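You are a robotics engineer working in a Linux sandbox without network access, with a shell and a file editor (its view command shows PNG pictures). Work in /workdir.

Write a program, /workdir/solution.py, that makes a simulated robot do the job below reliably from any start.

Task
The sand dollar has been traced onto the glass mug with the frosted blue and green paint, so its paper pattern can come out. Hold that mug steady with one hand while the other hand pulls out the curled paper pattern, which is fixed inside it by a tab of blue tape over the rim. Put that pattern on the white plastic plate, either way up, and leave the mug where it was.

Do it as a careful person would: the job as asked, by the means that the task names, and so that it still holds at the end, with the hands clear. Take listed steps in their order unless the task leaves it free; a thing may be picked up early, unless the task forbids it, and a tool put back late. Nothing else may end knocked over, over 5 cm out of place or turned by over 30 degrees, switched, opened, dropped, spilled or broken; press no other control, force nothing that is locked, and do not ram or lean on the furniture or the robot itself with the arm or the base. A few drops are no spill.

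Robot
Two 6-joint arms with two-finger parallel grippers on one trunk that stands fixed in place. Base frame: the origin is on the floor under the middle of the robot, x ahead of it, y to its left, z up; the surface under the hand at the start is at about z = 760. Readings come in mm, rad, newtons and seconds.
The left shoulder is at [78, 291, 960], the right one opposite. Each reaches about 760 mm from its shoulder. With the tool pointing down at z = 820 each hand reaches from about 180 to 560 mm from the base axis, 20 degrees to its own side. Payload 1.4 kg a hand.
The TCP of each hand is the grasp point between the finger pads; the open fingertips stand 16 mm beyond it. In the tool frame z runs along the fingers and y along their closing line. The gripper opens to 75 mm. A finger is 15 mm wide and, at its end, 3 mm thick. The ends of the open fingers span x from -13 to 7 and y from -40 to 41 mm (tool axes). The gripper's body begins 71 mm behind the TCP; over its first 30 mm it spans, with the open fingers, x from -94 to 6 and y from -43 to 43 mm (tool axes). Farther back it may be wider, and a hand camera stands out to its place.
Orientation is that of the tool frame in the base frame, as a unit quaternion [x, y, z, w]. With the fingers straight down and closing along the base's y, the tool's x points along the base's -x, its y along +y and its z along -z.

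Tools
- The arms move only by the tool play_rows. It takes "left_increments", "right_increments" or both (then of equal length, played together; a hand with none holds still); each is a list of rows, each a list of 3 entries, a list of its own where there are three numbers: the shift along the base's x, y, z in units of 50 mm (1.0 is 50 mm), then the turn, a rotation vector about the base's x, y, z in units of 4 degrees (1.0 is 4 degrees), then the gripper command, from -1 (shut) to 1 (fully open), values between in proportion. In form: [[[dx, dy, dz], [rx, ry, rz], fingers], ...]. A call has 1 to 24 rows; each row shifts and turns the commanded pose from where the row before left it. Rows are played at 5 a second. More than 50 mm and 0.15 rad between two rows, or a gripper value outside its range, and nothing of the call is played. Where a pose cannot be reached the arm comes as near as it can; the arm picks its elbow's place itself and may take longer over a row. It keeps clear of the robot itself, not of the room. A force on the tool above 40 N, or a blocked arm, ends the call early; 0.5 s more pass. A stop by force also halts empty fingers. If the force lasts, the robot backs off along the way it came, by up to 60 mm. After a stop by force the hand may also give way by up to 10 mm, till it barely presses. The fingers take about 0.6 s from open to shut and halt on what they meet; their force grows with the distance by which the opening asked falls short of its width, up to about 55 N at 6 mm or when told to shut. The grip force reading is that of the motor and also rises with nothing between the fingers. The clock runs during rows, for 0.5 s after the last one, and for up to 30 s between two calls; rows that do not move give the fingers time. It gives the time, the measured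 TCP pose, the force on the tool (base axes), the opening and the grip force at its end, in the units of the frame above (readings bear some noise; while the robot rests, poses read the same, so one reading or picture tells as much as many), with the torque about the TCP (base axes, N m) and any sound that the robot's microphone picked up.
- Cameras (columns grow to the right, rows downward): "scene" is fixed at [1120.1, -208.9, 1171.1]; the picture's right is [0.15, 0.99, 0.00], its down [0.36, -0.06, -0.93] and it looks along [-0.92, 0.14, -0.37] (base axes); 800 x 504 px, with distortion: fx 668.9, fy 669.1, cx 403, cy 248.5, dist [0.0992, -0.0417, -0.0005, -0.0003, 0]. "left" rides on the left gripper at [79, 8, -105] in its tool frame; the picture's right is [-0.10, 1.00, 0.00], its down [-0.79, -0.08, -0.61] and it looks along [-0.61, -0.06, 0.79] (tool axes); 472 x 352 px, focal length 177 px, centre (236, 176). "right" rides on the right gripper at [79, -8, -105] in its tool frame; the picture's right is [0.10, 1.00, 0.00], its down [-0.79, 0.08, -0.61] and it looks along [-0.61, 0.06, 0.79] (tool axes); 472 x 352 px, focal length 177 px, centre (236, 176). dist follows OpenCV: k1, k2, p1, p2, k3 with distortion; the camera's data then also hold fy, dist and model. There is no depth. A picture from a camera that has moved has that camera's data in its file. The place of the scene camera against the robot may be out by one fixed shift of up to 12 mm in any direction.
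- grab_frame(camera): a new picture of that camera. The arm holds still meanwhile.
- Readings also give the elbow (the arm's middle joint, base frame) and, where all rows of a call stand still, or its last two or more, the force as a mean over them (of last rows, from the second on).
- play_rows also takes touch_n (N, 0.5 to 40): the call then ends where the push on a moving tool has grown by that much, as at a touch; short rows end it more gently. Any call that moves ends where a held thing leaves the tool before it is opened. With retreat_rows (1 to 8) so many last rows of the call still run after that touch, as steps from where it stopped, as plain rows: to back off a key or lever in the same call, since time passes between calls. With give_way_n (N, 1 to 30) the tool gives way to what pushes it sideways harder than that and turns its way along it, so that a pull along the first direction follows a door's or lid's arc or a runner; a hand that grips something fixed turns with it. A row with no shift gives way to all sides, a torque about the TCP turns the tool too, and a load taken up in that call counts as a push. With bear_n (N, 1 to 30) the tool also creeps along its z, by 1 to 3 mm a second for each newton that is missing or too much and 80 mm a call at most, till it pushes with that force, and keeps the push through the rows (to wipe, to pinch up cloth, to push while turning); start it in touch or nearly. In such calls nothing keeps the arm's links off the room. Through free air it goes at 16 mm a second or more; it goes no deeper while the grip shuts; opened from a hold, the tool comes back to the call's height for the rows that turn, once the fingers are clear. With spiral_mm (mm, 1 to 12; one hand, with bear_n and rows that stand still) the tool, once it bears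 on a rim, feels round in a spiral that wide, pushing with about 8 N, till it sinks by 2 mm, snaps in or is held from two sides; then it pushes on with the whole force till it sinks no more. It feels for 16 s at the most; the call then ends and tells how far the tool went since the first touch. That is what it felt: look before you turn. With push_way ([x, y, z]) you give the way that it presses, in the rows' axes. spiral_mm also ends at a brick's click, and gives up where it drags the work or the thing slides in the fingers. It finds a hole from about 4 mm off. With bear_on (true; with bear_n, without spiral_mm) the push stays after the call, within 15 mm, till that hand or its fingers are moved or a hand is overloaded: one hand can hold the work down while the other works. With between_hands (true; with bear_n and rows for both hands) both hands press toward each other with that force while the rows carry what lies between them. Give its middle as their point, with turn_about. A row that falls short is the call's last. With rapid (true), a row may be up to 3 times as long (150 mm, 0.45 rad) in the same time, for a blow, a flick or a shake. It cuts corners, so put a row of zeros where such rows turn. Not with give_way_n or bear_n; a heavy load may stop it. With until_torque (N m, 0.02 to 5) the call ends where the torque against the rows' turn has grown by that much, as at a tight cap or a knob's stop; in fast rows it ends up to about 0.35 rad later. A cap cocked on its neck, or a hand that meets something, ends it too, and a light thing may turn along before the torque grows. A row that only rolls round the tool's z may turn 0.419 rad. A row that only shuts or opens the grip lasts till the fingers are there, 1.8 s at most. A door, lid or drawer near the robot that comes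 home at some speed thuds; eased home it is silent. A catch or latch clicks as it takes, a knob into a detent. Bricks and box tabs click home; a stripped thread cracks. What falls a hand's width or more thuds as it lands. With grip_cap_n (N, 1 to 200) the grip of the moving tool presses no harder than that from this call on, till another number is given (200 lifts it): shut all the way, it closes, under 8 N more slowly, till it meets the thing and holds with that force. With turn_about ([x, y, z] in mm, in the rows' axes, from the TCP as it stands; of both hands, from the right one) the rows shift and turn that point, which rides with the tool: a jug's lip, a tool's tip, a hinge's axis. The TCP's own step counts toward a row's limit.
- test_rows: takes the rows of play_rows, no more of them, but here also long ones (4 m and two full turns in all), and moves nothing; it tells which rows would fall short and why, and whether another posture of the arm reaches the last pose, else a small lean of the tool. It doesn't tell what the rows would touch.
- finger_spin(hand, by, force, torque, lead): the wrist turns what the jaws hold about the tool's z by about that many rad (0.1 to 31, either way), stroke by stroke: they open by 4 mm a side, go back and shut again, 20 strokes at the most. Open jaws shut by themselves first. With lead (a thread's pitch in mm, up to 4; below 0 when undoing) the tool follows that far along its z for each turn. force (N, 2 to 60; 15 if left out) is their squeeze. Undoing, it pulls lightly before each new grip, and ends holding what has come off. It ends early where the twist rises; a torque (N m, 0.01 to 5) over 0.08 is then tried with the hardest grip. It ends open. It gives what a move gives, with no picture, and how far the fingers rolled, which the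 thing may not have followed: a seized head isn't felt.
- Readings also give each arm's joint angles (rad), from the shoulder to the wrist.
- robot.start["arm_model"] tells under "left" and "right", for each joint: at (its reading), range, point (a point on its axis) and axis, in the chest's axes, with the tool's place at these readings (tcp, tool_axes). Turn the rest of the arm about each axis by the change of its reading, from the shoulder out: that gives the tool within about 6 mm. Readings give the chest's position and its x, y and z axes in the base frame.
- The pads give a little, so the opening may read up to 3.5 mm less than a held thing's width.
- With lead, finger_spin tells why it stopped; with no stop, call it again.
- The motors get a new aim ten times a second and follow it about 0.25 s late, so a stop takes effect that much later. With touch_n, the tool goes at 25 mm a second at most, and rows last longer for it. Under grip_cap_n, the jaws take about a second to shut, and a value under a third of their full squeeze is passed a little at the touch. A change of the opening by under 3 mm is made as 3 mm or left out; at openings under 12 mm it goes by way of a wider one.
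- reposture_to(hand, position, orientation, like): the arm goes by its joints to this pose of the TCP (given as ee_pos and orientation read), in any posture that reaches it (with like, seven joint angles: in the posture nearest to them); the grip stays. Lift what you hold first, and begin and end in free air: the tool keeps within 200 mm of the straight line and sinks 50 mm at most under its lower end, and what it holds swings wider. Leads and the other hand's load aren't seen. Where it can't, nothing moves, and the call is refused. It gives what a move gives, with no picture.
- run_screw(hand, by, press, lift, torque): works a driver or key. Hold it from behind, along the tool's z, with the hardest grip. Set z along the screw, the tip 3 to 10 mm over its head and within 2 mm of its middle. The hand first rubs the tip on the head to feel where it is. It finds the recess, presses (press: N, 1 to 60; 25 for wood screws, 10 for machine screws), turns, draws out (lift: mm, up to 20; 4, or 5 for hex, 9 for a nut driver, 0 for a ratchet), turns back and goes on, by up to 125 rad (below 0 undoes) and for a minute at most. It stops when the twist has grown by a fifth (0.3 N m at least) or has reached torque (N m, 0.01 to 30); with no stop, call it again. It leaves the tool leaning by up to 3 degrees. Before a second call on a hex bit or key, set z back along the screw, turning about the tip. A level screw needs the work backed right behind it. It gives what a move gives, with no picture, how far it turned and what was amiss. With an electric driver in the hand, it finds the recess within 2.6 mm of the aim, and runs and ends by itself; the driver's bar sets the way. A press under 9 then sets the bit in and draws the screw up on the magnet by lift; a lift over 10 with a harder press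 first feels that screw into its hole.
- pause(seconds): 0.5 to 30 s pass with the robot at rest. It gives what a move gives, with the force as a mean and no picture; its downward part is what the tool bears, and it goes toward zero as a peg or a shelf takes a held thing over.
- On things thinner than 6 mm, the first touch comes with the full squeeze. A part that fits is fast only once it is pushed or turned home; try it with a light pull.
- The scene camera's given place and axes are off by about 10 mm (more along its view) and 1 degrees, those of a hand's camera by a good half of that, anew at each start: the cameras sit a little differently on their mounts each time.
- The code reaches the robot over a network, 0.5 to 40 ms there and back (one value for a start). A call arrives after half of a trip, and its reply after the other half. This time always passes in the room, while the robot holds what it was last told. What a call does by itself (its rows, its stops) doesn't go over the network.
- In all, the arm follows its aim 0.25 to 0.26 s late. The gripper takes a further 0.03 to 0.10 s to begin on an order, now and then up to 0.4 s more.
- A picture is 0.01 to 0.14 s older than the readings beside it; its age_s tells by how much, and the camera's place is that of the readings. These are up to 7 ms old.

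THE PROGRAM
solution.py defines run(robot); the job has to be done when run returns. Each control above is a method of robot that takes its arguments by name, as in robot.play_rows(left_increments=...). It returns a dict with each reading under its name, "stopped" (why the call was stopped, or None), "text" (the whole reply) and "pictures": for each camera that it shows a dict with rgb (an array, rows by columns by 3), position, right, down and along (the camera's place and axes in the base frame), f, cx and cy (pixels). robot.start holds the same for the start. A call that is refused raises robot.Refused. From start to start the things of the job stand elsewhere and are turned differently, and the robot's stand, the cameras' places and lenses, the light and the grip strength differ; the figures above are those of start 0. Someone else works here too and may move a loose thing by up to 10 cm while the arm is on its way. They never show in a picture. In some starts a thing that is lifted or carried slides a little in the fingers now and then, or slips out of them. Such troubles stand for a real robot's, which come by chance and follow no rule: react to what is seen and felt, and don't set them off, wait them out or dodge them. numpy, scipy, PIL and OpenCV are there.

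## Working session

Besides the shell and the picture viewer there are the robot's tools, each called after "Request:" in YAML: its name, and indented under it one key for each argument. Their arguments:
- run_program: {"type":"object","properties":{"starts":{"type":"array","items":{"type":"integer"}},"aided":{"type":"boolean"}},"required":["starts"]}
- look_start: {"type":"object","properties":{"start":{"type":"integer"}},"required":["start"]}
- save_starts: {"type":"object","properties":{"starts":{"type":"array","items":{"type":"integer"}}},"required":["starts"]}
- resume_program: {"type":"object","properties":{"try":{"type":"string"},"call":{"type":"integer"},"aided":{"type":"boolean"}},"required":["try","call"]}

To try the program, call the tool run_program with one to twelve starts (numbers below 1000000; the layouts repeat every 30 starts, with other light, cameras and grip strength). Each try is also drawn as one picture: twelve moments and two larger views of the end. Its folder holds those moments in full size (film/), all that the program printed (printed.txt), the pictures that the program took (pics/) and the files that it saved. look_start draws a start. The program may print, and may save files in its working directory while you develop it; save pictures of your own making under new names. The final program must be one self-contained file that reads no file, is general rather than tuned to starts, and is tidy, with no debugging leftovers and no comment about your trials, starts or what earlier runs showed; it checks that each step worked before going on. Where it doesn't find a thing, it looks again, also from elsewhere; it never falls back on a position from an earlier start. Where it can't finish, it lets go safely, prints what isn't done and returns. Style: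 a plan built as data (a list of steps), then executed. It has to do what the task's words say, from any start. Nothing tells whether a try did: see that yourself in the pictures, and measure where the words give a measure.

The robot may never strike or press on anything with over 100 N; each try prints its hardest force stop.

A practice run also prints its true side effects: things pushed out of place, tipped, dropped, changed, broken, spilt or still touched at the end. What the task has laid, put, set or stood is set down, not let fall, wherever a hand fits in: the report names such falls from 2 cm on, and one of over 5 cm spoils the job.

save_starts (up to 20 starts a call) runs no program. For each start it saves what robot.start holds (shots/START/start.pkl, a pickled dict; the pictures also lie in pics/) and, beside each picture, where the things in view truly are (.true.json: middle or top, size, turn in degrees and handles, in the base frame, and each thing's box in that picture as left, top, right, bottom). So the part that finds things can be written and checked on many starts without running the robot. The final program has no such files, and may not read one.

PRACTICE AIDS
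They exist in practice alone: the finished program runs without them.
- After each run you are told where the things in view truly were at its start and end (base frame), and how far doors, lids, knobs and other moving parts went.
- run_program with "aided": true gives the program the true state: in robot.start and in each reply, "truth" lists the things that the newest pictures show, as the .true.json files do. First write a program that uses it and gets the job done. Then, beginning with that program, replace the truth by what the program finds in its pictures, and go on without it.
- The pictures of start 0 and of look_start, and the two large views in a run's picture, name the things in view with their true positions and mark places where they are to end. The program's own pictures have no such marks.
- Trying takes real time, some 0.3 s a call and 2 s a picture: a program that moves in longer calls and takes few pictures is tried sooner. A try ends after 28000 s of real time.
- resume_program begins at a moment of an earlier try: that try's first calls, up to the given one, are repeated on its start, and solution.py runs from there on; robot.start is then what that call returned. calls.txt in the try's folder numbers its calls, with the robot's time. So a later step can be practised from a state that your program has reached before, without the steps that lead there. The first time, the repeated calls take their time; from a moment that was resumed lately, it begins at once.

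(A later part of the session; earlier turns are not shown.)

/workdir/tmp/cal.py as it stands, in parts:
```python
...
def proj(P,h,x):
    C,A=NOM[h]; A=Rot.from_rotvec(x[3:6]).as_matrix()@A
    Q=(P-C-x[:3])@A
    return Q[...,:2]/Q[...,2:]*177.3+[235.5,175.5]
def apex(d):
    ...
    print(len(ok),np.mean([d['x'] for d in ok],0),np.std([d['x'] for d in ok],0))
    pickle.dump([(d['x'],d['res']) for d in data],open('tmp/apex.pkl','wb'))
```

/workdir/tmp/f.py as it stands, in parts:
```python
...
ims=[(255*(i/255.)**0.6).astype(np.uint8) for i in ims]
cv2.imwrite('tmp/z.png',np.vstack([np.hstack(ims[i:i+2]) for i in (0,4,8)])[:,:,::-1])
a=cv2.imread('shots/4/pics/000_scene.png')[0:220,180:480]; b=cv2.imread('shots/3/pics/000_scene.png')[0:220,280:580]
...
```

```bash
cd /workdir; cat > tmp/cal2.py <<'E'
import sys; sys.path.insert(0,'tmp')
from cal import *
from scipy.sparse import lil_matrix
ap=pickle.load(open('tmp/apex.pkl','rb'))
for d,(x,res) in zip(data,ap): d['x']=x; d['res']=res
D=[d for d in data if d['res']<0.9 and np.abs(d['x']).max()<16]
ZO=np.array([14,11,7,3,-1,-6,-12,-20,-28,-36,-44.]); ZI=np.array([15,12,8,3,-3,-10,-18,-26.])
T=np.array([3,3.5,4.3,5.2,6.5,9,12,15,18,21,24.]); XI=np.array([-3,-8,-11,-15,-19,-25,-32,-40.])
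YI=np.zeros(len(ZI))
def model(w,T,XI,YI,xo=6):
    out=[]
    for sg in (-1,1):
        out.append(np.c_[np.full(len(ZO),xo),sg*(w/2+T),ZO])
        out.append(np.c_[XI,sg*(w/2+YI),ZI])
    return out
def edges(d,T,XI,YI,rng):
    res=[]
    for i,P in enumerate(model(d['w'],T,XI,YI)):
        uv=proj(P,d['h'],d['x']); t=np.gradient(uv,axis=0); t/=np.linalg.norm(t,axis=1)[:,None]
        n=np.c_[t[:,1],-t[:,0]]*(-1 if i in (0,3) else 1)
        s=np.arange(-rng,rng+.01,.25)
        S=uv[:,None]+s[None,:,None]*n[:,None]
        v=map_coordinates(cv2.GaussianBlur(d['g'],(0,0),0.6),[S[...,1],S[...,0]],order=3)
        gr=np.gradient(v,axis=1); k=np.clip(gr.argmax(1),1,len(s)-2); j=np.arange(len(k))
        off=0.5*(gr[j,k-1]-gr[j,k+1])/(gr[j,k-1]-2*gr[j,k]+gr[j,k+1]-1e-9)
        res.append((uv+(s[k]+.25*np.clip(off,-1,1))[:,None]*n,n,(gr[j,k]>3)*1.))
    return res
def apex_sub(d):
    out=[]
    for sg in (-1,1):
        uv=proj(np.array([[5.5,sg*(d['w']/2+1.5),16],[4,sg*(d['w']/2+2),8]]),d['h'],d['x']); n=uv[0]-uv[1]; n/=np.linalg.norm(n)
        s=np.arange(-3,3.01,.1); S=uv[0]+s[:,None]*n
        v=map_coordinates(cv2.GaussianBlur(d['g'],(0,0),0.6),[S[:,1],S[:,0]],order=3)
        k=np.gradient(v).argmax(); out.append((S[k],n))
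    return out
keys=sorted(set(d['key'] for d in D))
for it,rng in enumerate((6,4,3,2,2)):
    for d in D: d['e']=edges(d,T,XI,YI,rng); d['a']=apex_sub(d)
    def unpack(z): return z[:11],z[11:19],z[19:27],z[27:].reshape(-1,6)
    def f(z):
        T_,XI_,YI_,X=unpack(z); r=[]
        for d in D:
            x=X[keys.index(d['key'])]
            for P,(e,n,wt) in zip(model(d['w'],T_,XI_,YI_),d['e']):
                r.append(((proj(P,d['h'],x)-e)*n).sum(1)*wt/0.3)
            r.append([(proj(np.array([5.5,sg*(d['w']/2+1.5),16]),d['h'],x)-e)@n/0.4 for sg,(e,n) in zip((-1,1),d['a'])])
        r.append((X/np.array([4,4,5,.006,.006,.006])).ravel()); r.append(YI_/0.3)
        return np.concatenate(r)
    z=np.r_[T,XI,YI,np.concatenate([[d['x'] for d in D if d['key']==k][0] for k in keys])]
    m=len(f(z)); Sp=lil_matrix((m,len(z)),dtype=int); Sp[:,:27]=1
    for i,d in enumerate(D): k=keys.index(d['key']); Sp[i*40:(i+1)*40,27+6*k:33+6*k]=1
    for k in range(len(keys)*6): Sp[len(D)*40+k,27+k]=1
    r=least_squares(f,z,jac_sparsity=Sp,loss='cauchy',f_scale=1.5,x_scale='jac',max_nfev=25)
    T,XI,YI,X=unpack(r.x)
    for d in D: d['x']=X[keys.index(d['key'])]
    print(np.median(np.abs(r.fun[:len(D)*40]))*.3,T,XI,YI,X.mean(0),X[:,:3].std(0),np.degrees(X[:,3:].std(0)),sep='\n')
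print(np.median(r.fun[:len(D)*40].reshape(-1,40),0)*.3)
d=D[0]; im=cv2.resize(d['rgb'],None,fx=4,fy=4,interpolation=cv2.INTER_CUBIC)
for P in model(d['w'],T,XI,YI):
    for u in proj(P,d['h'],d['x']): cv2.circle(im,tuple(np.round(u*4+1.5).astype(int)),2,(255,0,0),-1)
cv2.imwrite('tmp/z.png',im[560:1100,400:1600,::-1])
E
time python3 tmp/cal2.py | tail -20
```

```text
[-0.09 -0.06 -0.1  -0.12 -0.02  0.2   0.52  0.93]
[ 0.03 -0.12  0.78 -0.    0.    0.  ]
[4.3  3.71 5.06]
[0.08 0.06 0.1 ]
0.09930961848275859
[ 2.61  3.17  3.88  4.61  5.33  6.22  7.56 10.86 14.22 17.64 21.01]
[ -4.7   -8.11 -11.63 -15.94 -20.84 -26.48 -33.04 -39.8 ]
[-0.06 -0.02 -0.07 -0.08  0.11  0.36  0.72  1.11]
[ 0.07 -0.12  0.59 -0.    0.    0.  ]
[4.3  3.72 5.11]
[0.14 0.08 0.15]
0.0864775137137352
[ 2.59  3.17  3.88  4.61  5.33  6.22  7.53 10.83 14.21 17.6  20.98]
[ -4.84  -8.13 -11.65 -16.01 -21.12 -27.   -33.68 -40.49]
[-0.02  0.01 -0.04 -0.05  0.19  0.5   0.88  1.28]
[ 0.09 -0.13  0.47 -0.    0.    0.  ]
[4.31 3.72 5.12]
[0.18 0.13 0.18]
[-0.01 -0.   -0.01  0.01  0.02  0.    0.02  0.    0.01  0.01  0.02  0.    0.01  0.04  0.    0.03  0.05  0.05  0.07 -0.01  0.    0.   -0.01 -0.01
 -0.03 -0.02 -0.03 -0.03 -0.04 -0.01 -0.01 -0.01  0.01  0.01  0.01 -0.03 -0.05 -0.02 -0.05  0.01]
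real	0m59.408s
user	0m59.355s
sys	0m0.236s
```

View /workdir/tmp/z.png

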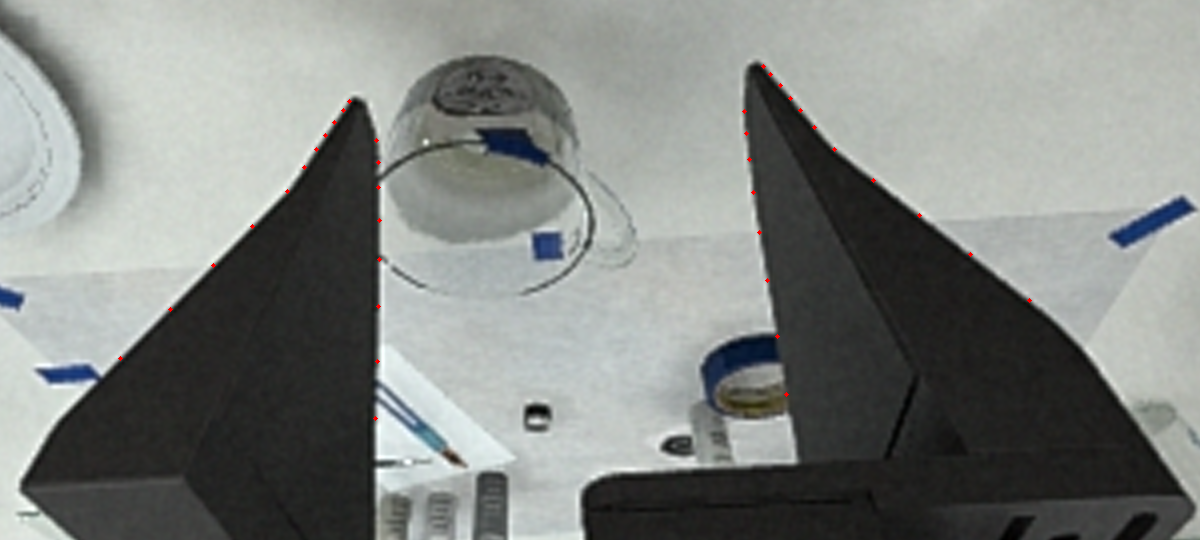

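```bash
cd /workdir; python3 tmp/cal.py | head -2 | cut -c1-300; cat > tmp/vis.py <<'E'
import math
import cv2
import numpy as np
from scipy.ndimage import map_coordinates
from scipy.optimize import least_squares
from scipy.spatial.transform import Rotation as Rot

RIM_R, RIM_Z = 54.5, 853.0
UP = np.array([0.0, 0.0, 1.0])
FINGER_OUTER = np.array([[6, 2.59, 14], [6, 3.17, 11], [6, 3.88, 7], [6, 4.61, 3], [6, 5.33, -1], [6, 6.22, -6],
                         [6, 7.53, -12], [6, 10.83, -20], [6, 14.21, -28], [6, 17.6, -36], [6, 20.98, -44]])
FINGER_INNER = np.array([[-4.84, 0, 15], [-8.13, 0, 12], [-11.65, 0, 8], [-16.01, 0, 3], [-21.12, 0.19, -3],
                         [-27.0, 0.5, -10], [-33.68, 0.88, -18], [-40.49, 1.28, -26]])
FINGER_TIP = np.array([[5.5, 1.5, 16], [4, 2, 8]])


def unit(v):
    return v / np.linalg.norm(v, axis=-1, keepdims=True)


def turn(rotvec):
    return Rot.from_rotvec(rotvec).as_matrix()


def sample(image, uv, order=1):
    return map_coordinates(image, [uv[..., 1], uv[..., 0]], order=order, mode='nearest')


class View:
    """A picture with the camera's place (C) and axes (columns of A) in some frame."""

    def __init__(self, picture, C=None, A=None):
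        self.picture = picture
        self.rgb = picture['rgb'].astype(np.float32)
        self.grey = self.rgb.mean(2)
        self.C = np.array(picture['position'], float) if C is None else C
        self.A = Rot.from_matrix(np.array([picture[k] for k in ('right', 'down', 'along')]).T).as_matrix() if A is None else A
        self.f = np.array([picture['f'], picture.get('fy', picture['f'])])
        self.centre = np.array([picture['cx'], picture['cy']]) - 0.5
        self.dist = picture.get('dist')
        self.free = np.ones(self.grey.shape, np.float32)

    def project(self, points, C=None, A=None):
        q = (points - (self.C if C is None else C)) @ (self.A if A is None else A)
        xy = q[..., :2] / np.maximum(q[..., 2:], 1.0)
        if self.dist is not None:
            r2 = np.minimum((xy ** 2).sum(-1, keepdims=True), 1.0)
            xy = xy * (1 + self.dist[0] * r2 + self.dist[1] * r2 ** 2)
        return xy * self.f + self.centre

    def rays(self, uv):
        xy = seen = (uv - self.centre) / self.f
        for _ in range(4 if self.dist is not None else 0):
            r2 = (xy ** 2).sum(-1, keepdims=True)
            xy = seen / (1 + self.dist[0] * r2 + self.dist[1] * r2 ** 2)
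        return np.concatenate([xy, np.ones_like(xy[..., :1])], -1) @ self.A.T

    def on_plane(self, uv, point, normal=UP):
        d = self.rays(uv)
        return self.C + d * (((point - self.C) @ normal) / (d @ normal))[..., None]

    def visible(self, uv):
        return map_coordinates(self.free, [uv[..., 1], uv[..., 0]], order=0, cval=0.0) > 0.5

    def blue(self):
        r, g, b = cv2.split(cv2.GaussianBlur(self.rgb, (0, 0), 0.6))
        return ((b - r) / (b + r + 12) > 0.24) & (b > 1.18 * g + 2)

    def ridge(self, size):
        smooth = cv2.GaussianBlur(self.grey, (0, 0), 0.7)
        ground = cv2.morphologyEx(smooth, cv2.MORPH_CLOSE, cv2.getStructuringElement(cv2.MORPH_ELLIPSE, (size, size)))
        return (ground - smooth) / (ground + 25)


def finger_outline(width):
    """Points on the fingers' outline, and points just inside it, in the tool frame."""
    edge, inside = [], []
    for side in (-1, 1):
        for part, inward in ((FINGER_OUTER, [0, -1, 0]), (FINGER_INNER, [0, 1, 0])):
            edge.append((part + [0, width / 2, 0]) * [1, side, 1])
    tips = [(FINGER_TIP + [0, width / 2, 0]) * [1, side, 1] for side in (-1, 1)]
    return edge, tips


def calibrate_mount(view, width):
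    """The camera's true place and axes in the tool frame, from the fingers' outline; None if it doesn't fit."""
    edges, tips = finger_outline(width)
    points = np.vstack(edges + [t[:1] for t in tips])
    normals = []
    for k, edge in enumerate(edges):
        along = unit(np.gradient(view.project(edge), axis=0))
        normals.append(along[:, ::-1] * [1, -1] * (-1 if k in (0, 3) else 1))
    normals = np.vstack(normals + [unit(-np.diff(view.project(t), axis=0)) for t in tips])
    grey = cv2.GaussianBlur(view.grey, (0, 0), 0.6)
    level = np.log(cv2.GaussianBlur(view.grey, (0, 0), 1.2) + 20)
    steps = np.arange(-16, 16.1, 1.3)
    shifts = np.stack(np.meshgrid(steps, steps, steps), -1).reshape(-1, 1, 3)
    uv = view.project(points - shifts)
    score = np.minimum(sample(level, uv + 2 * normals) - sample(level, uv - 1.5 * normals), 0.8).mean(1)
    x = np.r_[shifts[score.argmax(), 0], 0, 0, 0]

    def placed(x):
        return view.project(points, view.C + x[:3], turn(x[3:]) @ view.A)

    for reach in (3.5, 2.5, 2.0):
        s = np.arange(-reach, reach + 0.01, 0.1)
        line = placed(x)[:, None] + s[:, None] * normals[:, None]
        slope = np.gradient(sample(grey, line, 3), axis=1) * 10
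        found, strong = line[np.arange(len(line)), slope.argmax(1)], slope.max(1) > 8
        fit = least_squares(lambda x: np.r_[((placed(x) - found) * normals).sum(1) * strong / 0.25,
                                            x / [5, 5, 6, 0.005, 0.005, 0.005]], x, loss='cauchy', f_scale=1.5,
                            x_scale=[1, 1, 1, 0.005, 0.005, 0.005])
        x = fit.x
    good = strong & (np.abs(fit.fun[:len(points)]) < 2.5)
    return (view.C + x[:3], turn(x[3:]) @ view.A, good.mean(), x)


def gripper_mask(view, width):
    """Where the hand's own fingers and body cover the picture of a view given in the tool frame."""
    mask = np.zeros(view.grey.shape, np.uint8)
    for side in (-1, 1):
        outer = np.vstack([FINGER_OUTER, [[6, 27, -70]]])
        inner = np.vstack([FINGER_INNER, [[-94, 0, -64], [6, 0, -70]]])
        for part in (np.vstack([FINGER_TIP[:1], outer, inner[::-1]]),):
            cv2.fillPoly(mask, [np.round(view.project((part + [0, width / 2, 0]) * [1, side, 1])).astype(np.int32)], 1)
    body = np.array([[x, y, z] for x in (-94, 6) for y in (-width / 2 - 28, width / 2 + 28, -43, 43) for z in (-64, -90)], float)
    cv2.fillConvexPoly(mask, cv2.convexHull(np.round(view.project(body)).astype(np.int32)), 1)
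    mask[int(view.project(np.array([6, 0, -70.0]))[1]):] = 1
    return cv2.dilate(mask, np.ones((5, 5), np.uint8)) > 0


def circle(centre, radius, normal=UP, count=72):
    a = unit(np.cross([0.0, 1.0, 0.0], normal))
    t = np.arange(count)[:, None] * 2 * math.pi / count
    return centre + radius * (np.cos(t) * a + np.sin(t) * np.cross(normal, a))


def search_rim(view, guess, reach, heights=(0,), step=2.0, normal=UP):
    """The best place for the rim's dark ring near a guess, and its score."""
    scale = view.f[0] / np.linalg.norm(guess - view.C)
    ridge = np.minimum(view.ridge(int(6 * scale) * 2 + 3), 0.3) * view.free
    ridge = cv2.GaussianBlur(ridge, (0, 0), max(0.8, 0.6 * step * scale))
    s = np.arange(-reach, reach + 0.01, step)
    centres = guess + np.stack(np.meshgrid(s, s, heights), -1).reshape(-1, 3)
    uv = view.project(centres[:, None] + circle(np.zeros(3), RIM_R, normal, 48))
    score = (sample(ridge, uv) * view.visible(uv)).mean(1)
    return centres[score.argmax()], score.max()


def fit_rim(view, centre, normal=UP, slack=4.0):
    """The rim's centre and normal from its dark ring, with the share of the ring that agrees."""
    scale = view.f[0] / np.linalg.norm(centre - view.C)
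    ridge = view.ridge(int(6 * scale) * 2 + 3)
    ridge = cv2.GaussianBlur(ridge, (0, 0), max(0.5, 0.5 * scale))
    blue = cv2.dilate(view.blue().astype(np.uint8), np.ones((5, 5), np.uint8)).astype(np.float32)
    x = np.r_[centre, 0, 0]

    def ring(x):
        return view.project(circle(x[:3], RIM_R, turn([x[3], x[4], 0]) @ normal, 120))

    for reach in (6, 4, 3, 2.5):
        uv = ring(x)
        across = unit(np.roll(uv, -1, 0) - np.roll(uv, 1, 0))[:, ::-1] * [1, -1]
        s = np.arange(-reach, reach + 0.01, 0.1) * max(scale, 0.8)
        line = uv[:, None] + s[:, None] * across[:, None]
        dark = sample(ridge, line, 3)
        best = dark.argmax(1)
        weight = np.maximum(dark - 0.6 * dark.max(1, keepdims=True), 0) * (np.abs(s - s[best, None]) < 2.5 * max(scale, 0.8))
        found = uv + across * ((weight * s).sum(1) / (weight.sum(1) + 1e-9))[:, None]
        use = (dark.max(1) > 0.1) & (best > 0) & (best < len(s) - 1) & view.visible(found) & (sample(blue, found) < 0.1)
        fit = least_squares(lambda x: np.r_[((ring(x) - found) * across).sum(1) * use / 0.3,
                                            x[3:] / math.radians(slack), (x[:3] - centre) / 40],
                            x, loss='cauchy', f_scale=1.5 if reach < 5 else 4, x_scale=[1, 1, 1, 0.02, 0.02])
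        x = fit.x
    agree = use & (np.abs(fit.fun[:120]) < 2.5)
    view.dbg = (ring(x), found, agree, np.median(np.abs(fit.fun[:120][use]))*.3 if use.any() else 9)
    return x[:3], turn([x[3], x[4], 0]) @ normal, agree.mean()


def find_tab(view, centre, normal):
    """The bearing (rad) of the blue tab on the rim and the arc (mm) that it covers; None if there is none."""
    blue = view.blue().astype(np.float32) * view.free
    count = 720
    cover = np.mean([sample(blue, view.project(circle(centre + 4 * normal, r, normal, count))) for r in (55, 56, 57)], 0) > 0.5
    if not cover.any() or cover.all():
        return []
    first = int(np.argmin(cover))
    change = np.diff(np.r_[np.roll(cover, -first), False].astype(int))
    runs = zip(np.nonzero(change > 0)[0] + 1, np.nonzero(change < 0)[0])
    return [(((a + b) / 2 + first) * 2 * math.pi / count, (b - a + 1) * 2 * math.pi / count * 56) for a, b in runs]
E
cat > tmp/h.py <<'E'
import sys; sys.path.insert(0,'tmp')
from vis import *
import pickle,time
np.set_printoptions(precision=1,suppress=True,linewidth=150)
def pose(r,h): return np.array(r[h+'_ee_pos'],float), Rot.from_quat(r[h+'_orientation']).as_matrix()
def toolview(pic,rd,h):
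    p,R=pose(rd,h); v=View(pic); return View(pic,R.T@(v.C-p),R.T@v.A)
if __name__=='__main__':
  for s in range(0,30,3):
    d=pickle.load(open(f'shots/{s}/start.pkl','rb'))
    for h in ('left','right'):
        t=time.time(); C,A,g,x=calibrate_mount(toolview(d['pictures'][h],d,h),d[h+'_width']); print(s,h,x[:3],np.degrees(x[3:]),round(g,2),round(time.time()-t,2))
  ims=[]
  for tag,c,r,rd in pickle.load(open('runs/003_start0/log.pkl','rb')):
    if c=='scene': continue
    pic=r['pictures'][c]; C,A,g,x=calibrate_mount(toolview(pic,rd,c),75); p,R=pose(rd,c)
    v=View(pic,p+R@C,R@A); v.free=1.-gripper_mask(View(pic,C,A),75)
    t=time.time(); c0,sc=search_rim(v,np.array([454,121,RIM_Z]),40,(-10,0,10))
    cc,n,ag=fit_rim(v,c0)
    print(tag,x[:3],round(g,2),'|',c0,round(sc,3),cc,np.degrees(n[:2]),round(ag,2),round(v.dbg[3],2),[(round(math.degrees(a),1),round(w,1)) for a,w in find_tab(v,cc,n)],round(time.time()-t,2))
    im=pic['rgb'].copy(); im[v.free<.5,0]=120; im=cv2.resize(im,None,fx=1.5,fy=1.5)
    for u,a in zip(v.dbg[0],v.dbg[2]): cv2.circle(im,tuple(np.round(u*1.5+.25).astype(int)),1,(0,255,0) if a else (255,0,0),-1)
    ims.append(im)
  cv2.imwrite('tmp/z.png',np.hstack([ims[0],ims[6]])[:,:,::-1])
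E
python3 tmp/h.py
```

```text
left [  78.95    8.08 -105.32] [[-0.0977, 0.9952, 0.0005], [-0.7868, -0.0769, -0.6123], [-0.6094, -0.0603, 0.7906]] [0.76 0.91 0.18] {177.3}
right [  79.29   -7.65 -104.04] [[0.0971, 0.9953, 0.0002], [-0.7869, 0.0769, -0.6123], [-0.6094, 0.0593, 0.7906]] [0.32 0.34 0.2 ] {177.3}
0 left [ 2.7 -2.6  3.5] [-0.1 -0.1  0.2] 0.98 0.62
0 right [ 7.3  4.4 -2.2] [-0.2 -0.3  0. ] 1.0 0.49
3 left [-7.2  8.5  3.4] [ 0.  -0.6 -0. ] 0.9 0.16
3 right [-0.8  1.5  6.7] [-0.2  0.2  0. ] 1.0 0.14
6 left [-11.3 -11.    6.1] [ 0.5 -0.4  0. ] 1.0 0.14
6 right [-5.8 -4.7  6.1] [ 0.2  0.2 -0.3] 1.0 0.18
9 left [ 5.9  4.7 -2.1] [0.5 0.1 0. ] 0.95 0.15
9 right [-4.5 -5.1  4.5] [-0.3  0.2  0.3] 1.0 0.16
12 left [-0.8  2.4  2.5] [ 0.4 -0.2 -0. ] 1.0 0.14
12 right [-5.9 -4.1  5. ] [-0.2 -0.8 -0.1] 0.98 0.14
15 left [ 2.7 -3.1  1. ] [-0.1 -0.2 -0.1] 1.0 0.13
15 right [-0.7 -3.   8.3] [-0.1 -0.2  0. ] 1.0 0.14
18 left [-6.5 -4.8  2.3] [-0.1  0.5  0.1] 1.0 0.14
18 right [-1.2 -2.2  0.4] [-0.1 -0.7  0.2] 1.0 0.14
21 left [-8.4 -1.3  7.8] [ 0.2 -0.5  0. ] 1.0 0.13
21 right [1.  0.7 2.4] [ 0.5  0.3 -0.1] 1.0 0.14
24 left [ 2.2 -4.6  3.3] [-0.5 -0.4  0.2] 0.9 0.13
24 right [-7.3  1.5  6. ] [ 0.4  0.4 -0.2] 1.0 0.14
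27 left [-5.8 -8.5  5.3] [-0.1  0.1 -0.1] 1.0 0.14
27 right [-0.7  2.5  2.5] [-0.2  0.1 -0.1] 1.0 0.14
0 0 940 [ 2.4 -2.7  3.9] 0.98 | [450. 125. 853.] 0.224 [450.7 125.8 853.5] [3.3 0.5] 0.84 0.05 [(18.0, np.float64(14.2)), (153.8, np.float64(28.3))] 0.1
0 -40 900 [ 2.4 -2.7  3.8] 1.0 | [454. 125. 853.] 0.245 [453.9 124.9 855.3] [2.5 0.6] 0.83 0.05 [(17.2, np.float64(13.7)), (153.5, np.float64(27.9))] 0.14
0 -80 890 [ 2.2 -2.6  3.9] 0.98 | [454. 125. 853.] 0.241 [453.9 125.4 855.4] [2.6 0.6] 0.85 0.04 [(16.7, np.float64(13.7)), (153.2, np.float64(27.4))] 0.1
-45 -60 890 [ 1.8 -3.2  3.7] 1.0 | [454. 123. 853.] 0.23 [454.5 123.7 854.6] [2.3 0.5] 0.79 0.05 [(27.8, np.float64(14.7)), (153.0, np.float64(27.9))] 0.1
-90 -60 890 [ 0.4 -2.8  3.8] 1.0 | [454. 123. 853.] 0.198 [455.2 122.5 851.8] [2.1 0.3] 0.75 0.05 [(24.2, np.float64(2.0)), (153.2, np.float64(27.4))] 0.11
-90 -20 890 [ 0.6 -2.9  3.7] 1.0 | [454. 125. 853.] 0.199 [454.8 124.2 851.3] [2.9 0.1] 0.81 0.05 [(153.5, np.float64(26.9))] 0.12
-130 -40 890 [ 6.5 -4.8 -5.1] 0.52 | [454. 131. 863.] 0.138 [455.4 128.1 858.3] [2.9 0.4] 0.68 0.03 [(154.2, np.float64(26.4))] 0.11
-130 0 890 [ 5.2 -4.5 -3.3] 0.55 | [454. 127. 853.] 0.179 [454.7 128.  856.9] [2.9 0.5] 0.84 0.04 [(154.2, np.float64(26.4))] 0.11
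45 -50 890 [ 3.1 -1.8  3.7] 0.88 | [452. 125. 853.] 0.215 [452.1 123.9 853.9] [2.6 0.2] 0.84 0.06 [(153.8, np.float64(27.4))] 0.1
70 -20 890 [ 2.2 -1.   3.6] 0.98 | [450. 121. 853.] 0.203 [450.3 120.7 851.6] [3.  0.6] 0.77 0.04 [(153.5, np.float64(26.9)), (351.8, np.float64(11.7))] 0.1
```

View /workdir/tmp/z.png

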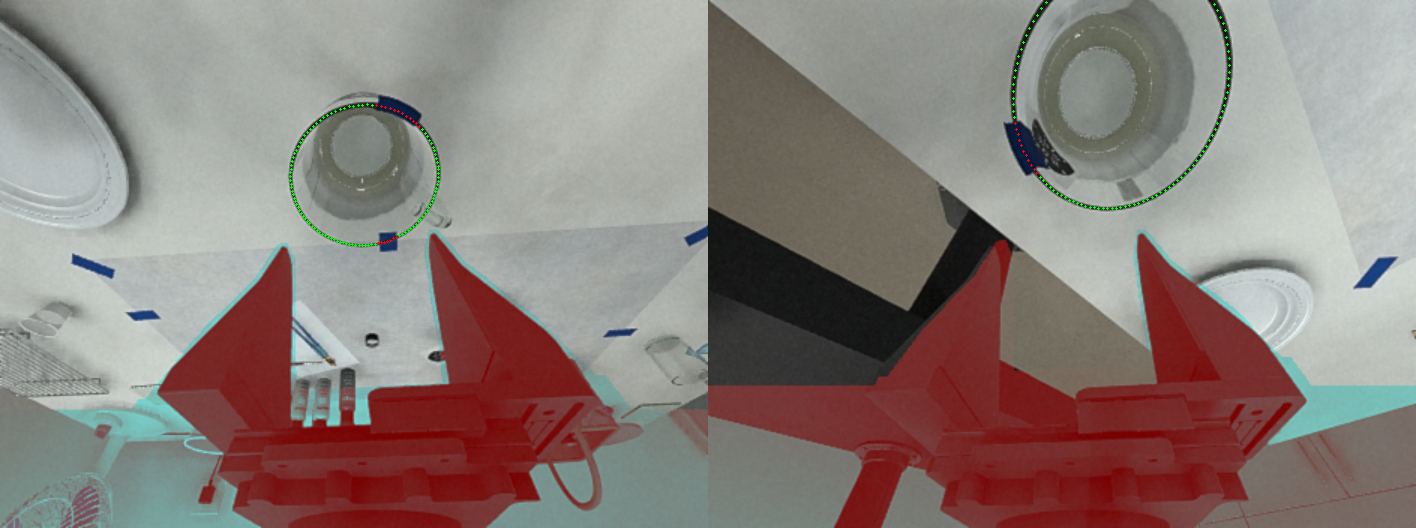

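```bash
cd /workdir; cat > tmp/i.py <<'E'
import sys; sys.path.insert(0,'tmp')
from h import *
np.set_printoptions(precision=2,suppress=True,linewidth=150)
A0={'left':Rot.from_matrix(np.array([[-0.0977, 0.9952, 0.0005], [-0.7868, -0.0769, -0.6123], [-0.6094, -0.0603, 0.7906]]).T),'right':Rot.from_matrix(np.array([[0.0971, 0.9953, 0.0002], [-0.7869, 0.0769, -0.6123], [-0.6094, 0.0593, 0.7906]]).T)}
for s in range(0,8):
    d=pickle.load(open(f'shots/{s}/start.pkl','rb'))
    print(s,*[(toolview(d['pictures'][h],d,h).C,np.degrees((Rot.from_matrix(toolview(d['pictures'][h],d,h).A)*A0[h].inv()).as_rotvec())) for h in ('left','right')])
for f in ('003_start0','004_start1'):
  for tag,c,r,rd in pickle.load(open(f'runs/{f}/log.pkl','rb')):
    if c=='scene': continue
    v=toolview(r['pictures'][c],rd,c); print(tag,c,v.C,np.degrees((Rot.from_matrix(v.A)*A0[c].inv()).as_rotvec()),rd[c+'_ee_pos'],r['pictures'][c]['position'])
E
python3 tmp/i.py
```

```text
0 (array([  77.92,    8.42, -105.21]), array([ 0.07,  0.05, -0.06])) (array([  79.32,   -7.31, -104.1 ]), array([-0.03,  0.03, -0.04]))
1 (array([  78.82,    8.64, -105.32]), array([-0.04, -0.01,  0.06])) (array([  79.62,   -7.71, -104.  ]), array([ 0.07, -0.01,  0.13]))
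2 (array([  78.14,    7.09, -105.58]), array([-0.16, -0.11,  0.01])) (array([  78.83,   -7.58, -103.82]), array([-0.18, -0.01, -0.08]))
3 (array([  79.27,    6.32, -105.45]), array([-0.03, -0.  ,  0.01])) (array([  78.78,   -8.03, -104.11]), array([-0.13,  0.02,  0.01]))
4 (array([  78.96,    9.05, -105.24]), array([ 0.12, -0.11,  0.01])) (array([  79.39,   -7.4 , -104.21]), array([ 0.13, -0.05,  0.01]))
5 (array([  78.49,    8.36, -105.23]), array([0.03, 0.1 , 0.01])) (array([  79.19,   -7.64, -103.94]), array([0.01, 0.1 , 0.08]))
6 (array([  79.58,    8.72, -105.28]), array([ 0.  ,  0.05, -0.2 ])) (array([  79.82,   -7.61, -104.16]), array([-0.04,  0.02, -0.05]))
7 (array([  78.41,    8.68, -105.5 ]), array([-0.03, -0.1 ,  0.01])) (array([  79.72,   -7.39, -104.04]), array([ 0.  , -0.08,  0.06]))
0 0 940 left [  78.19    8.49 -105.52] [-0.04  0.03  0.06] [452.3, 120.4, 944.7] [ 372.4  129.2 1048.9]
0 -40 900 left [  78.23    8.6  -105.35] [-0.01 -0.01  0.04] [472.8, 120.5, 915.1] [ 393.7  129.  1019.8]
0 -80 890 left [  78.33    8.45 -105.41] [ 0.01  0.01 -0.05] [475.8, 119.9, 913.6] [ 396.4  128.4 1018.2]
-45 -60 890 left [  78.79    9.11 -105.22] [-0.02  0.01 -0.01] [446.1, 90.0, 905.0] [ 396.9  151.9 1010.4]
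-90 -60 890 left [  80.2     8.82 -105.36] [-0.04  0.02 -0.08] [414.0, 75.9, 905.7] [ 423.4  156.5 1010.7]
-90 -20 890 left [  79.99    9.03 -105.23] [ 0.04 -0.03  0.03] [412.4, 105.9, 906.1] [ 421.9  186.4 1010.9]
-130 -40 890 left [  80.17    7.86 -105.46] [-0.06 -0.03 -0.05] [394.0, 99.6, 906.6] [ 452.3  156.6 1011.3]
-130 0 890 left [  80.61    7.92 -105.61] [-0.15 -0.04  0.01] [411.5, 124.4, 906.1] [ 470.7  181.2 1010.9]
45 -50 890 left [  77.78    7.31 -105.4 ] [-0.07  0.09 -0.03] [441.5, 149.9, 906.3] [ 380.8  100.3 1011.5]
70 -20 890 left [  78.28    7.02 -105.25] [ 0.02 -0.   -0.03] [420.1, 139.2, 907.1] [ 386.9   67.3 1011.9]
1 left [  78.99    8.93 -105.41] [0.1  0.02 0.09] [396.6, 421.6, 881.9] [317.4 429.9 987.2]
1 right [  79.44   -7.69 -104.05] [ 0.08 -0.03  0.08] [395.8, -420.8, 884.7] [ 317.  -427.6  989.3]
0.4 left [  78.99    8.93 -105.31] [ 0.07 -0.03  0.1 ] [396.8, 421.7, 882.0] [317.6 430.  987.2]
0.4 right [  79.54   -7.53 -104.06] [ 0.07 -0.03  0.15] [396.9, -421.1, 884.3] [ 317.6 -427.7  988.6]
-0.2 left [  79.09    8.83 -105.31] [ 0.06 -0.04  0.1 ] [396.9, 421.7, 882.0] [317.6 429.9 987.2]
-0.2 right [  79.63   -7.61 -104.04] [0.04 0.01 0.18] [397.7, -420.7, 884.1] [ 318.1 -427.8  988.2]
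-0.7 left [  79.09    8.83 -105.31] [ 0.06 -0.04  0.11] [397.0, 421.7, 882.0] [317.7 429.9 987.2]
-0.7 right [  79.51   -7.86 -104.13] [0.   0.04 0.07] [398.1, -420.0, 884.0] [ 318.4 -427.6  988. ]
-1 left [  79.09    8.83 -105.21] [ 0.06 -0.05  0.12] [397.0, 421.7, 882.0] [317.7 429.9 987.1]
-1 right [  79.51   -7.8  -104.07] [-0.02  0.07  0.16] [398.5, -419.8, 884.0] [ 318.6 -427.3  987.8]
```

```bash
cd /workdir; cat > tmp/lib1.py <<'E'
import pickle
np.set_printoptions(precision=1,suppress=True,linewidth=150)
MOUNT={h:(np.array([79,8*s,-105.]),Rot.from_matrix(np.array([[-0.0975*s,0.9952,0],[-0.7868,-0.0769*s,-0.6123],[-0.6094,-0.06*s,0.7906]]).T).as_matrix()) for h,s in (('left',1),('right',-1))}
def pose(r,h): return np.array(r[h+'_ee_pos'],float), Rot.from_quat(r[h+'_orientation']).as_matrix()
def down(yaw,tilt=0,az=0):
    a=np.radians(az)
    return turn(np.radians(tilt)*np.array([np.sin(a),-np.cos(a),0]))@Rot.from_euler('z',yaw,degrees=True).as_matrix()@np.diag([-1.,1,-1])
class B:
    def __init__(s,robot):
        s.robot=robot; s.r=robot.start; s.g={'left':1.,'right':1.}; s.log=[]; s.mount={}
        for h in s.g:
            C,A,g,x=calibrate_mount(View(s.r['pictures'][h],*MOUNT[h]),s.r[h+'_width']); s.mount[h]=(C,A); print(h,g,x[:3])
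    def play(s,**kw):
        s.r=s.robot.play_rows(**kw)
        if s.r['stopped']: print('STOP',s.r['stopped'])
        return s.r
    def show(s,h,tag=''):
        print(tag,h,'t',s.r['time_s'],'p',s.r[h+'_ee_pos'],'F',s.r[h+'_force'],'w',s.r[h+'_width'],s.r[h+'_grip_force'],[l for l in s.r['text'].split('\n') if not l.startswith(('left','right','chest','time'))])
    def by(s,h,d,rv=np.zeros(3),step=40,rstep=0.13,still=0,**kw):
        d=np.array(d,float)
        n=max(1,int(math.ceil(max(np.linalg.norm(d)/step,np.linalg.norm(rv)/rstep))))
        rows=[[list(d/n/50),list(np.degrees(rv)/n/4),s.g[h]]]*n+[[[0,0,0],[0,0,0],s.g[h]]]*still
        for i in range(0,len(rows),24):
            s.play(**{h+'_increments':rows[i:i+24]},**kw)
            if s.r['stopped']: break
    def move(s,h,p,R,tol=None,**kw):
        for k in range(6 if tol else 1):
            p0,R0=pose(s.r,h)
            if k and np.linalg.norm(p-p0)<tol: break
            s.by(h,np.array(p)-p0,Rot.from_matrix(R@R0.T).as_rotvec()*(k<2),**kw)
            if tol: print('   err',pose(s.r,h)[0]-p)
    def grip(s,h,w,**kw):
        s.g[h]=w/37.5-1; s.by(h,[0,0,0],still=4,**kw)
    def snap(s,c,tag=''):
        r=s.robot.grab_frame(camera=c)
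        s.log.append((tag,c,r,{k:v for k,v in s.r.items() if k!='pictures'}))
        pic=r['pictures'][c]; s.truth={t['name']:t for t in r.get('truth',[])}
        if c=='scene': return View(pic)
        p,R=pose(s.r,c); C,A=s.mount[c]
        v=View(pic,p+R@C,R@A); v.free=1.-gripper_mask(View(pic,C,A),s.r[c+'_width']); return v
    def rim(s,h,guess,reach=30,tag='',n=UP):
        v=s.snap(h,tag); c0,sc=search_rim(v,guess,reach,(-8,0,8),normal=n); c,n,ag=fit_rim(v,c0,n)
        tabs=[t for t in find_tab(v,c,n)]
        print('rim',c,np.degrees(n[:2]),round(ag,2),[(round(math.degrees(a),1),round(float(w),1)) for a,w in tabs])
        return c,n,(max(tabs,key=lambda t:t[1])[0] if tabs else None)
    def save(s): pickle.dump(s.log,open('log.pkl','wb'))
def radial(n,a):
    e=unit(np.cross([0.,1,0],n)); return math.cos(a)*e+math.sin(a)*np.cross(n,e)
def grasp_axes(n,a,sg):
    y=sg*radial(n,a); z=-n; return np.c_[np.cross(y,z),y,z]
E
cat tmp/vis.py tmp/lib1.py > solution.py; cat >> solution.py <<'E'
def run(robot):
    b=B(robot)
    T={t['name']:t for t in robot.start['truth']}
    m=T['painted glass mug']; yaw=np.radians(m['yaw'])
    c=np.r_[np.array(m['centre'][:2])+20.5*np.array([np.cos(yaw),np.sin(yaw)]),RIM_Z]
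    a=yaw-np.radians(83.5); n=UP; h='left'
    b.move('right',np.array([300,-300,1000.]),down(0))
    b.move(h,c+55*radial(n,a)+70*UP,grasp_axes(n,a,1))
    b.grip(h,36)
    c,n,a=b.rim(h,c)
    b.move(h,c+55*radial(n,a)+35*n,grasp_axes(n,a,1),tol=1.5)
    for depth in (-4,-1,2,5,9,14,25):
        c,n,_=b.rim(h,c,10,n=n)
        b.move(h,c+55*radial(n,a)+(16+1-depth)*n,grasp_axes(n,a,1),tol=1.0,step=10)
        c,n,_=b.rim(h,c,10,n=n,tag=f'open {depth}')
        p,R=pose(b.r,h); print('rel',depth,(p-c)@radial(n,a),'tip below rim',-((p+16*R[:,2]-c)@n-1))
        b.grip(h,0,grip_cap_n=6); b.show(h,'shut')
        b.rim(h,c,10,n=n,tag=f'shut {depth}'); print([(t['name'],t['centre'],t['size'],t['yaw'],t['tilt']) for t in b.truth.values()][:2])
        b.snap('scene')
        b.grip(h,36)
    b.by(h,[0,0,60])
    b.save()
E
```

```text
(no output)
```

Request:
run_program:
  starts: [0]
  aided: true

```text
start 0: the program crashed; ended at 54 s after 61 calls; force stops 0; side effects: pattern is still touched; picture: runs/005_start0/film.png
truly, at the start (base frame, mm): painted glass mug middle [465.0, 138.0, 807.0], turned -123.0 degrees; taped pattern middle [412.0, 130.0, 822.0], turned -123.0 degrees; plastic plate middle [413.0, -216.0, 769.0], turned -47.0 degrees
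truly, at the end (base frame, mm): painted glass mug middle [463.0, 138.0, 807.0], turned -124.0 degrees; taped pattern middle [411.0, 130.0, 823.0], turned -124.0 degrees; plastic plate middle [413.0, -216.0, 769.0], turned -47.0 degrees; masking tape roll middle [741.0, 309.0, 772.0], turned -65.0 degrees; upturned paint cap middle [795.0, 121.0, 768.0], turned -70.0 degrees; primer cap middle [808.0, 271.0, 841.0], turned -6.0 degrees; primer bottle middle [808.0, 271.0, 803.0], turned -6.0 degrees; mixing cup middle [670.0, -385.0, 780.0], turned -90.0 degrees; stirring stick middle [620.0, -500.0, 761.0], turned -84.0 degrees; paper towel middle [812.0, -17.0, 761.0], its own corners [[681.0, 11.0, 761.0], [737.0, -128.0, 761.0], [943.0, -45.0, 761.0], [888.0, 93.0, 761.0]], 100% lying open
', [411.0, 131.0, 822.0], [56.0, 41.0, 77.0], -125.0, 0)]
rim [449.9 121.1 851.3] [2.6 0.5] 0.62 [(152.0, 25.9)]
   err [ 2.   0.5 -0. ]
   err [ 1.1 -0.2 -0. ]
   err [-0.3 -0.4 -0.8]
rim [450.  120.7 851.4] [2.5 0.4] 0.6 [(151.5, 26.9)]
rel 2 55.314459738980744 tip below rim 2.847266432696424
shut left t 31.6 p [400.6, 145.7, 866.8] F [-1.0, 0.2, 0.3] w 10.6 7.0 []
rim [449.3 121.3 851.2] [2.6 0.5] 0.56 [(152.0, 25.9)]
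[('painted glass mug', [463.0, 138.0, 807.0], [153.0, 112.0, 94.0], -125.0, 0), ('taped pattern', [410.0, 132.0, 822.0], [56.0, 41.0, 77.0], -125.0, 0)]
rim [449.4 121.2 851.5] [2.6 0.5] 0.59 [(151.2, 26.4)]
   err [-0.1  0.   1.3]
   err [ 0.7 -0.8  1. ]
   err [ 0.2  0.3 -0.2]
rim [449.6 121.8 851.3] [2.5 0.4] 0.58 [(151.5, 26.9)]
rel 5 54.945378093495776 tip below rim 4.97440455842078
shut left t 39.2 p [401.0, 145.8, 865.3] F [1.3, -0.2, 0.8] w 10.6 22.9 []
rim [449.5 121.5 851.5] [2.6 0.4] 0.53 [(152.2, 26.4)]
[('painted glass mug', [463.0, 138.0, 807.0], [153.0, 112.0, 94.0], -125.0, 0), ('taped pattern', [410.0, 132.0, 822.0], [56.0, 41.0, 77.0], -125.0, 0)]
rim [449.4 121.5 851.4] [2.6 0.6] 0.59 [(151.8, 27.4)]
   err [-0.3  0.6  1.1]
   err [-1.4  0.4  0.9]
   err [-0.3  0.1  0.3]
rim [450.1 121.7 851.2] [2.6 0.3] 0.58 [(151.8, 26.4)]
rel 9 55.89766290763878 tip below rim 8.69781921158919
shut left t 46.7 p [401.5, 146.0, 861.3] F [0.5, 1.3, 0.8] w 10.7 19.9 []
rim [450.4 121.9 850.8] [2.3 0.6] 0.52 [(151.8, 25.4)]
[('painted glass mug', [463.0, 138.0, 807.0], [153.0, 112.0, 94.0], -124.0, 0), ('taped pattern', [410.0, 131.0, 822.0], [56.0, 41.0, 77.0], -124.0, 0)]
rim [450.  121.8 851.5] [2.5 0.5] 0.58 [(152.0, 26.9)]
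   err [ 1.3 -1.   2.5]
   err [-0.5 -0.2 -0.2]
rim [449.9 121.9 851. ] [2.6 0.5] 0.57 [(152.2, 26.4)]
rel 14 55.326588169945026 tip below rim 13.87534193354428
shut left t 53.8 p [402.6, 145.6, 857.3] F [-1.4, 1.0, 0.9] w 10.6 4.9 ['heard: pop']
rim [450.5 122.4 850.8] [2.5 0.3] 0.5 [(151.5, 27.9)]
Traceback (most recent call last):
  File "solution.py", line 258, in run
    b.rim(h,c,10,n=n,tag=f'shut {depth}'); print([(t['name'],t['centre'],t['size'],t['yaw'],t['tilt']) for t in b.truth.values()][:2])
                                                                         ~^^^^^^^^
KeyError: 'size'
```

```bash
cd /workdir; head -42 runs/005_start0/printed.txt | cut -c1-200; ls runs/005_start0/pics | grep left.png | tr '\n' ' '; cat > tmp/crop.py <<'E'
import sys,glob,cv2,numpy as np
run,cam,x0,y0,x1,y1,k,cols=sys.argv[1],sys.argv[2],*map(int,sys.argv[3:7]),float(sys.argv[7]),int(sys.argv[8])
fs=sorted(glob.glob(f'runs/{run}/pics/*_{cam}.png'))
if len(sys.argv)>9: fs=[fs[int(i)] for i in sys.argv[9].split(',')]
ims=[]
for f in fs:
    im=cv2.resize(cv2.imread(f)[y0:y1,x0:x1],None,fx=k,fy=k,interpolation=cv2.INTER_CUBIC); cv2.putText(im,f.split('/')[-1][:3],(5,20),0,0.7,(0,0,255),2); ims.append(im)
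while len(ims)%cols: ims.append(ims[0]*0)
cv2.imwrite('tmp/z.png',np.vstack([np.hstack(ims[i:i+cols]) for i in range(0,len(ims),cols)]))
E
python3 tmp/crop.py 005_start0 left 190 110 290 200 4.5 3 3,4,7,12,13,19
```

```text
left 1.0 [ 1.6 -2.1  3.4]
right 1.0 [ 7.6  5.1 -1.3]
rim [450.2 122.3 850.9] [2.9 0.4] 0.76 [(153.5, 26.9)]
   err [ 3.  -0.7  1.5]
   err [ 0.   0.4 -0.4]
rim [451.3 122.  851.4] [2.7 0.4] 0.71 [(153.2, 26.4)]
   err [ 0.7 -0.   2.1]
   err [-0.6  0.3 -0.9]
   err [-0.7  0.2 -0.9]
   err [-0.7  0.2 -0.9]
   err [-1.   0.3 -1. ]
   err [ 0.6 -0.  -0.6]
rim [452.  122.1 851.4] [2.7 0.5] 0.61 [(153.0, 26.9)]
rel -4 54.977597843847484 tip below rim -3.4041878623351796
STOP stopped in row 3 (left hand): the held thing left the tool; the commanded pose is now the measured one
shut left t 15.7 p [403.6, 146.4, 876.4] F [-3.0, 0.4, 0.1] w 0.0 4.3 ['stopped in row 3 (left hand): the held thing left the tool; the commanded pose is now the measured one']
rim [450.9 122.3 851.2] [2.6 0.4] 0.62 [(163.3, 5.9)]
[('painted glass mug', [464.0, 138.0, 807.0], [153.0, 112.0, 94.0], -124.0, 0), ('taped pattern', [411.0, 131.0, 822.0], [56.0, 41.0, 77.0], -124.0, 0)]
rim [451.1 121.8 851.7] [2.6 0.5] 0.62 [(152.5, 26.9)]
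   err [-0.4  0.1 -2.5]
   err [-1.   0.6 -2.4]
   err [-0.7  0.5 -1. ]
   err [-0.1 -0.2  0.4]
rim [450.8 120.8 851.9] [2.6 0.5] 0.61 [(152.2, 27.4)]
rel -1 55.17914724243285 tip below rim -1.2012241097393375
shut left t 24.3 p [403.5, 145.2, 876.1] F [-0.5, 0.5, 0.6] w 0.0 0.0 []
rim [450.2 121.3 851.1] [2.4 0.4] 0.62 [(163.0, 5.4)]
[('painted glass mug', [464.0, 138.0, 807.0], [153.0, 112.0, 94.0], -125.0, 0), ('taped pattern', [411.0, 131.0, 822.0], [56.0, 41.0, 77.0], -125.0, 0)]
rim [449.9 121.1 851.3] [2.6 0.5] 0.62 [(152.0, 25.9)]
   err [ 2.   0.5 -0. ]
   err [ 1.1 -0.2 -0. ]
   err [-0.3 -0.4 -0.8]
rim [450.  120.7 851.4] [2.5 0.4] 0.6 [(151.5, 26.9)]
rel 2 55.314459738980744 tip below rim 2.847266432696424
shut left t 31.6 p [400.6, 145.7, 866.8] F [-1.0, 0.2, 0.3] w 10.6 7.0 []
rim [449.3 121.3 851.2] [2.6 0.5] 0.56 [(152.0, 25.9)]
[('painted glass mug', [463.0, 138.0, 807.0], [153.0, 112.0, 94.0], -125.0, 0), ('taped pattern', [410.0, 132.0, 822.0], [56.0, 41.0, 77.0], -125.0, 0)]
rim [449.4 121.2 851.5] [2.6 0.5] 0.59 [(151.2, 26.4)]
   err [-0.1  0.   1.3]
   err [ 0.7 -0.8  1. ]
   err [ 0.2  0.3 -0.2]
rim [449.6 121.8 851.3] [2.5 0.4] 0.58 [(151.5, 26.9)]
000_left.png 005_left.png 008_left.png 016_left.png 019_left.png 022_left.png 027_left.png 030_left.png 033_left.png 037_left.png 040_left.png 043_left.png 047_left.png 050_left.png 053_left.png 057_left.png 060_left.png 063_left.png 066_left.png 069_left.png 
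```

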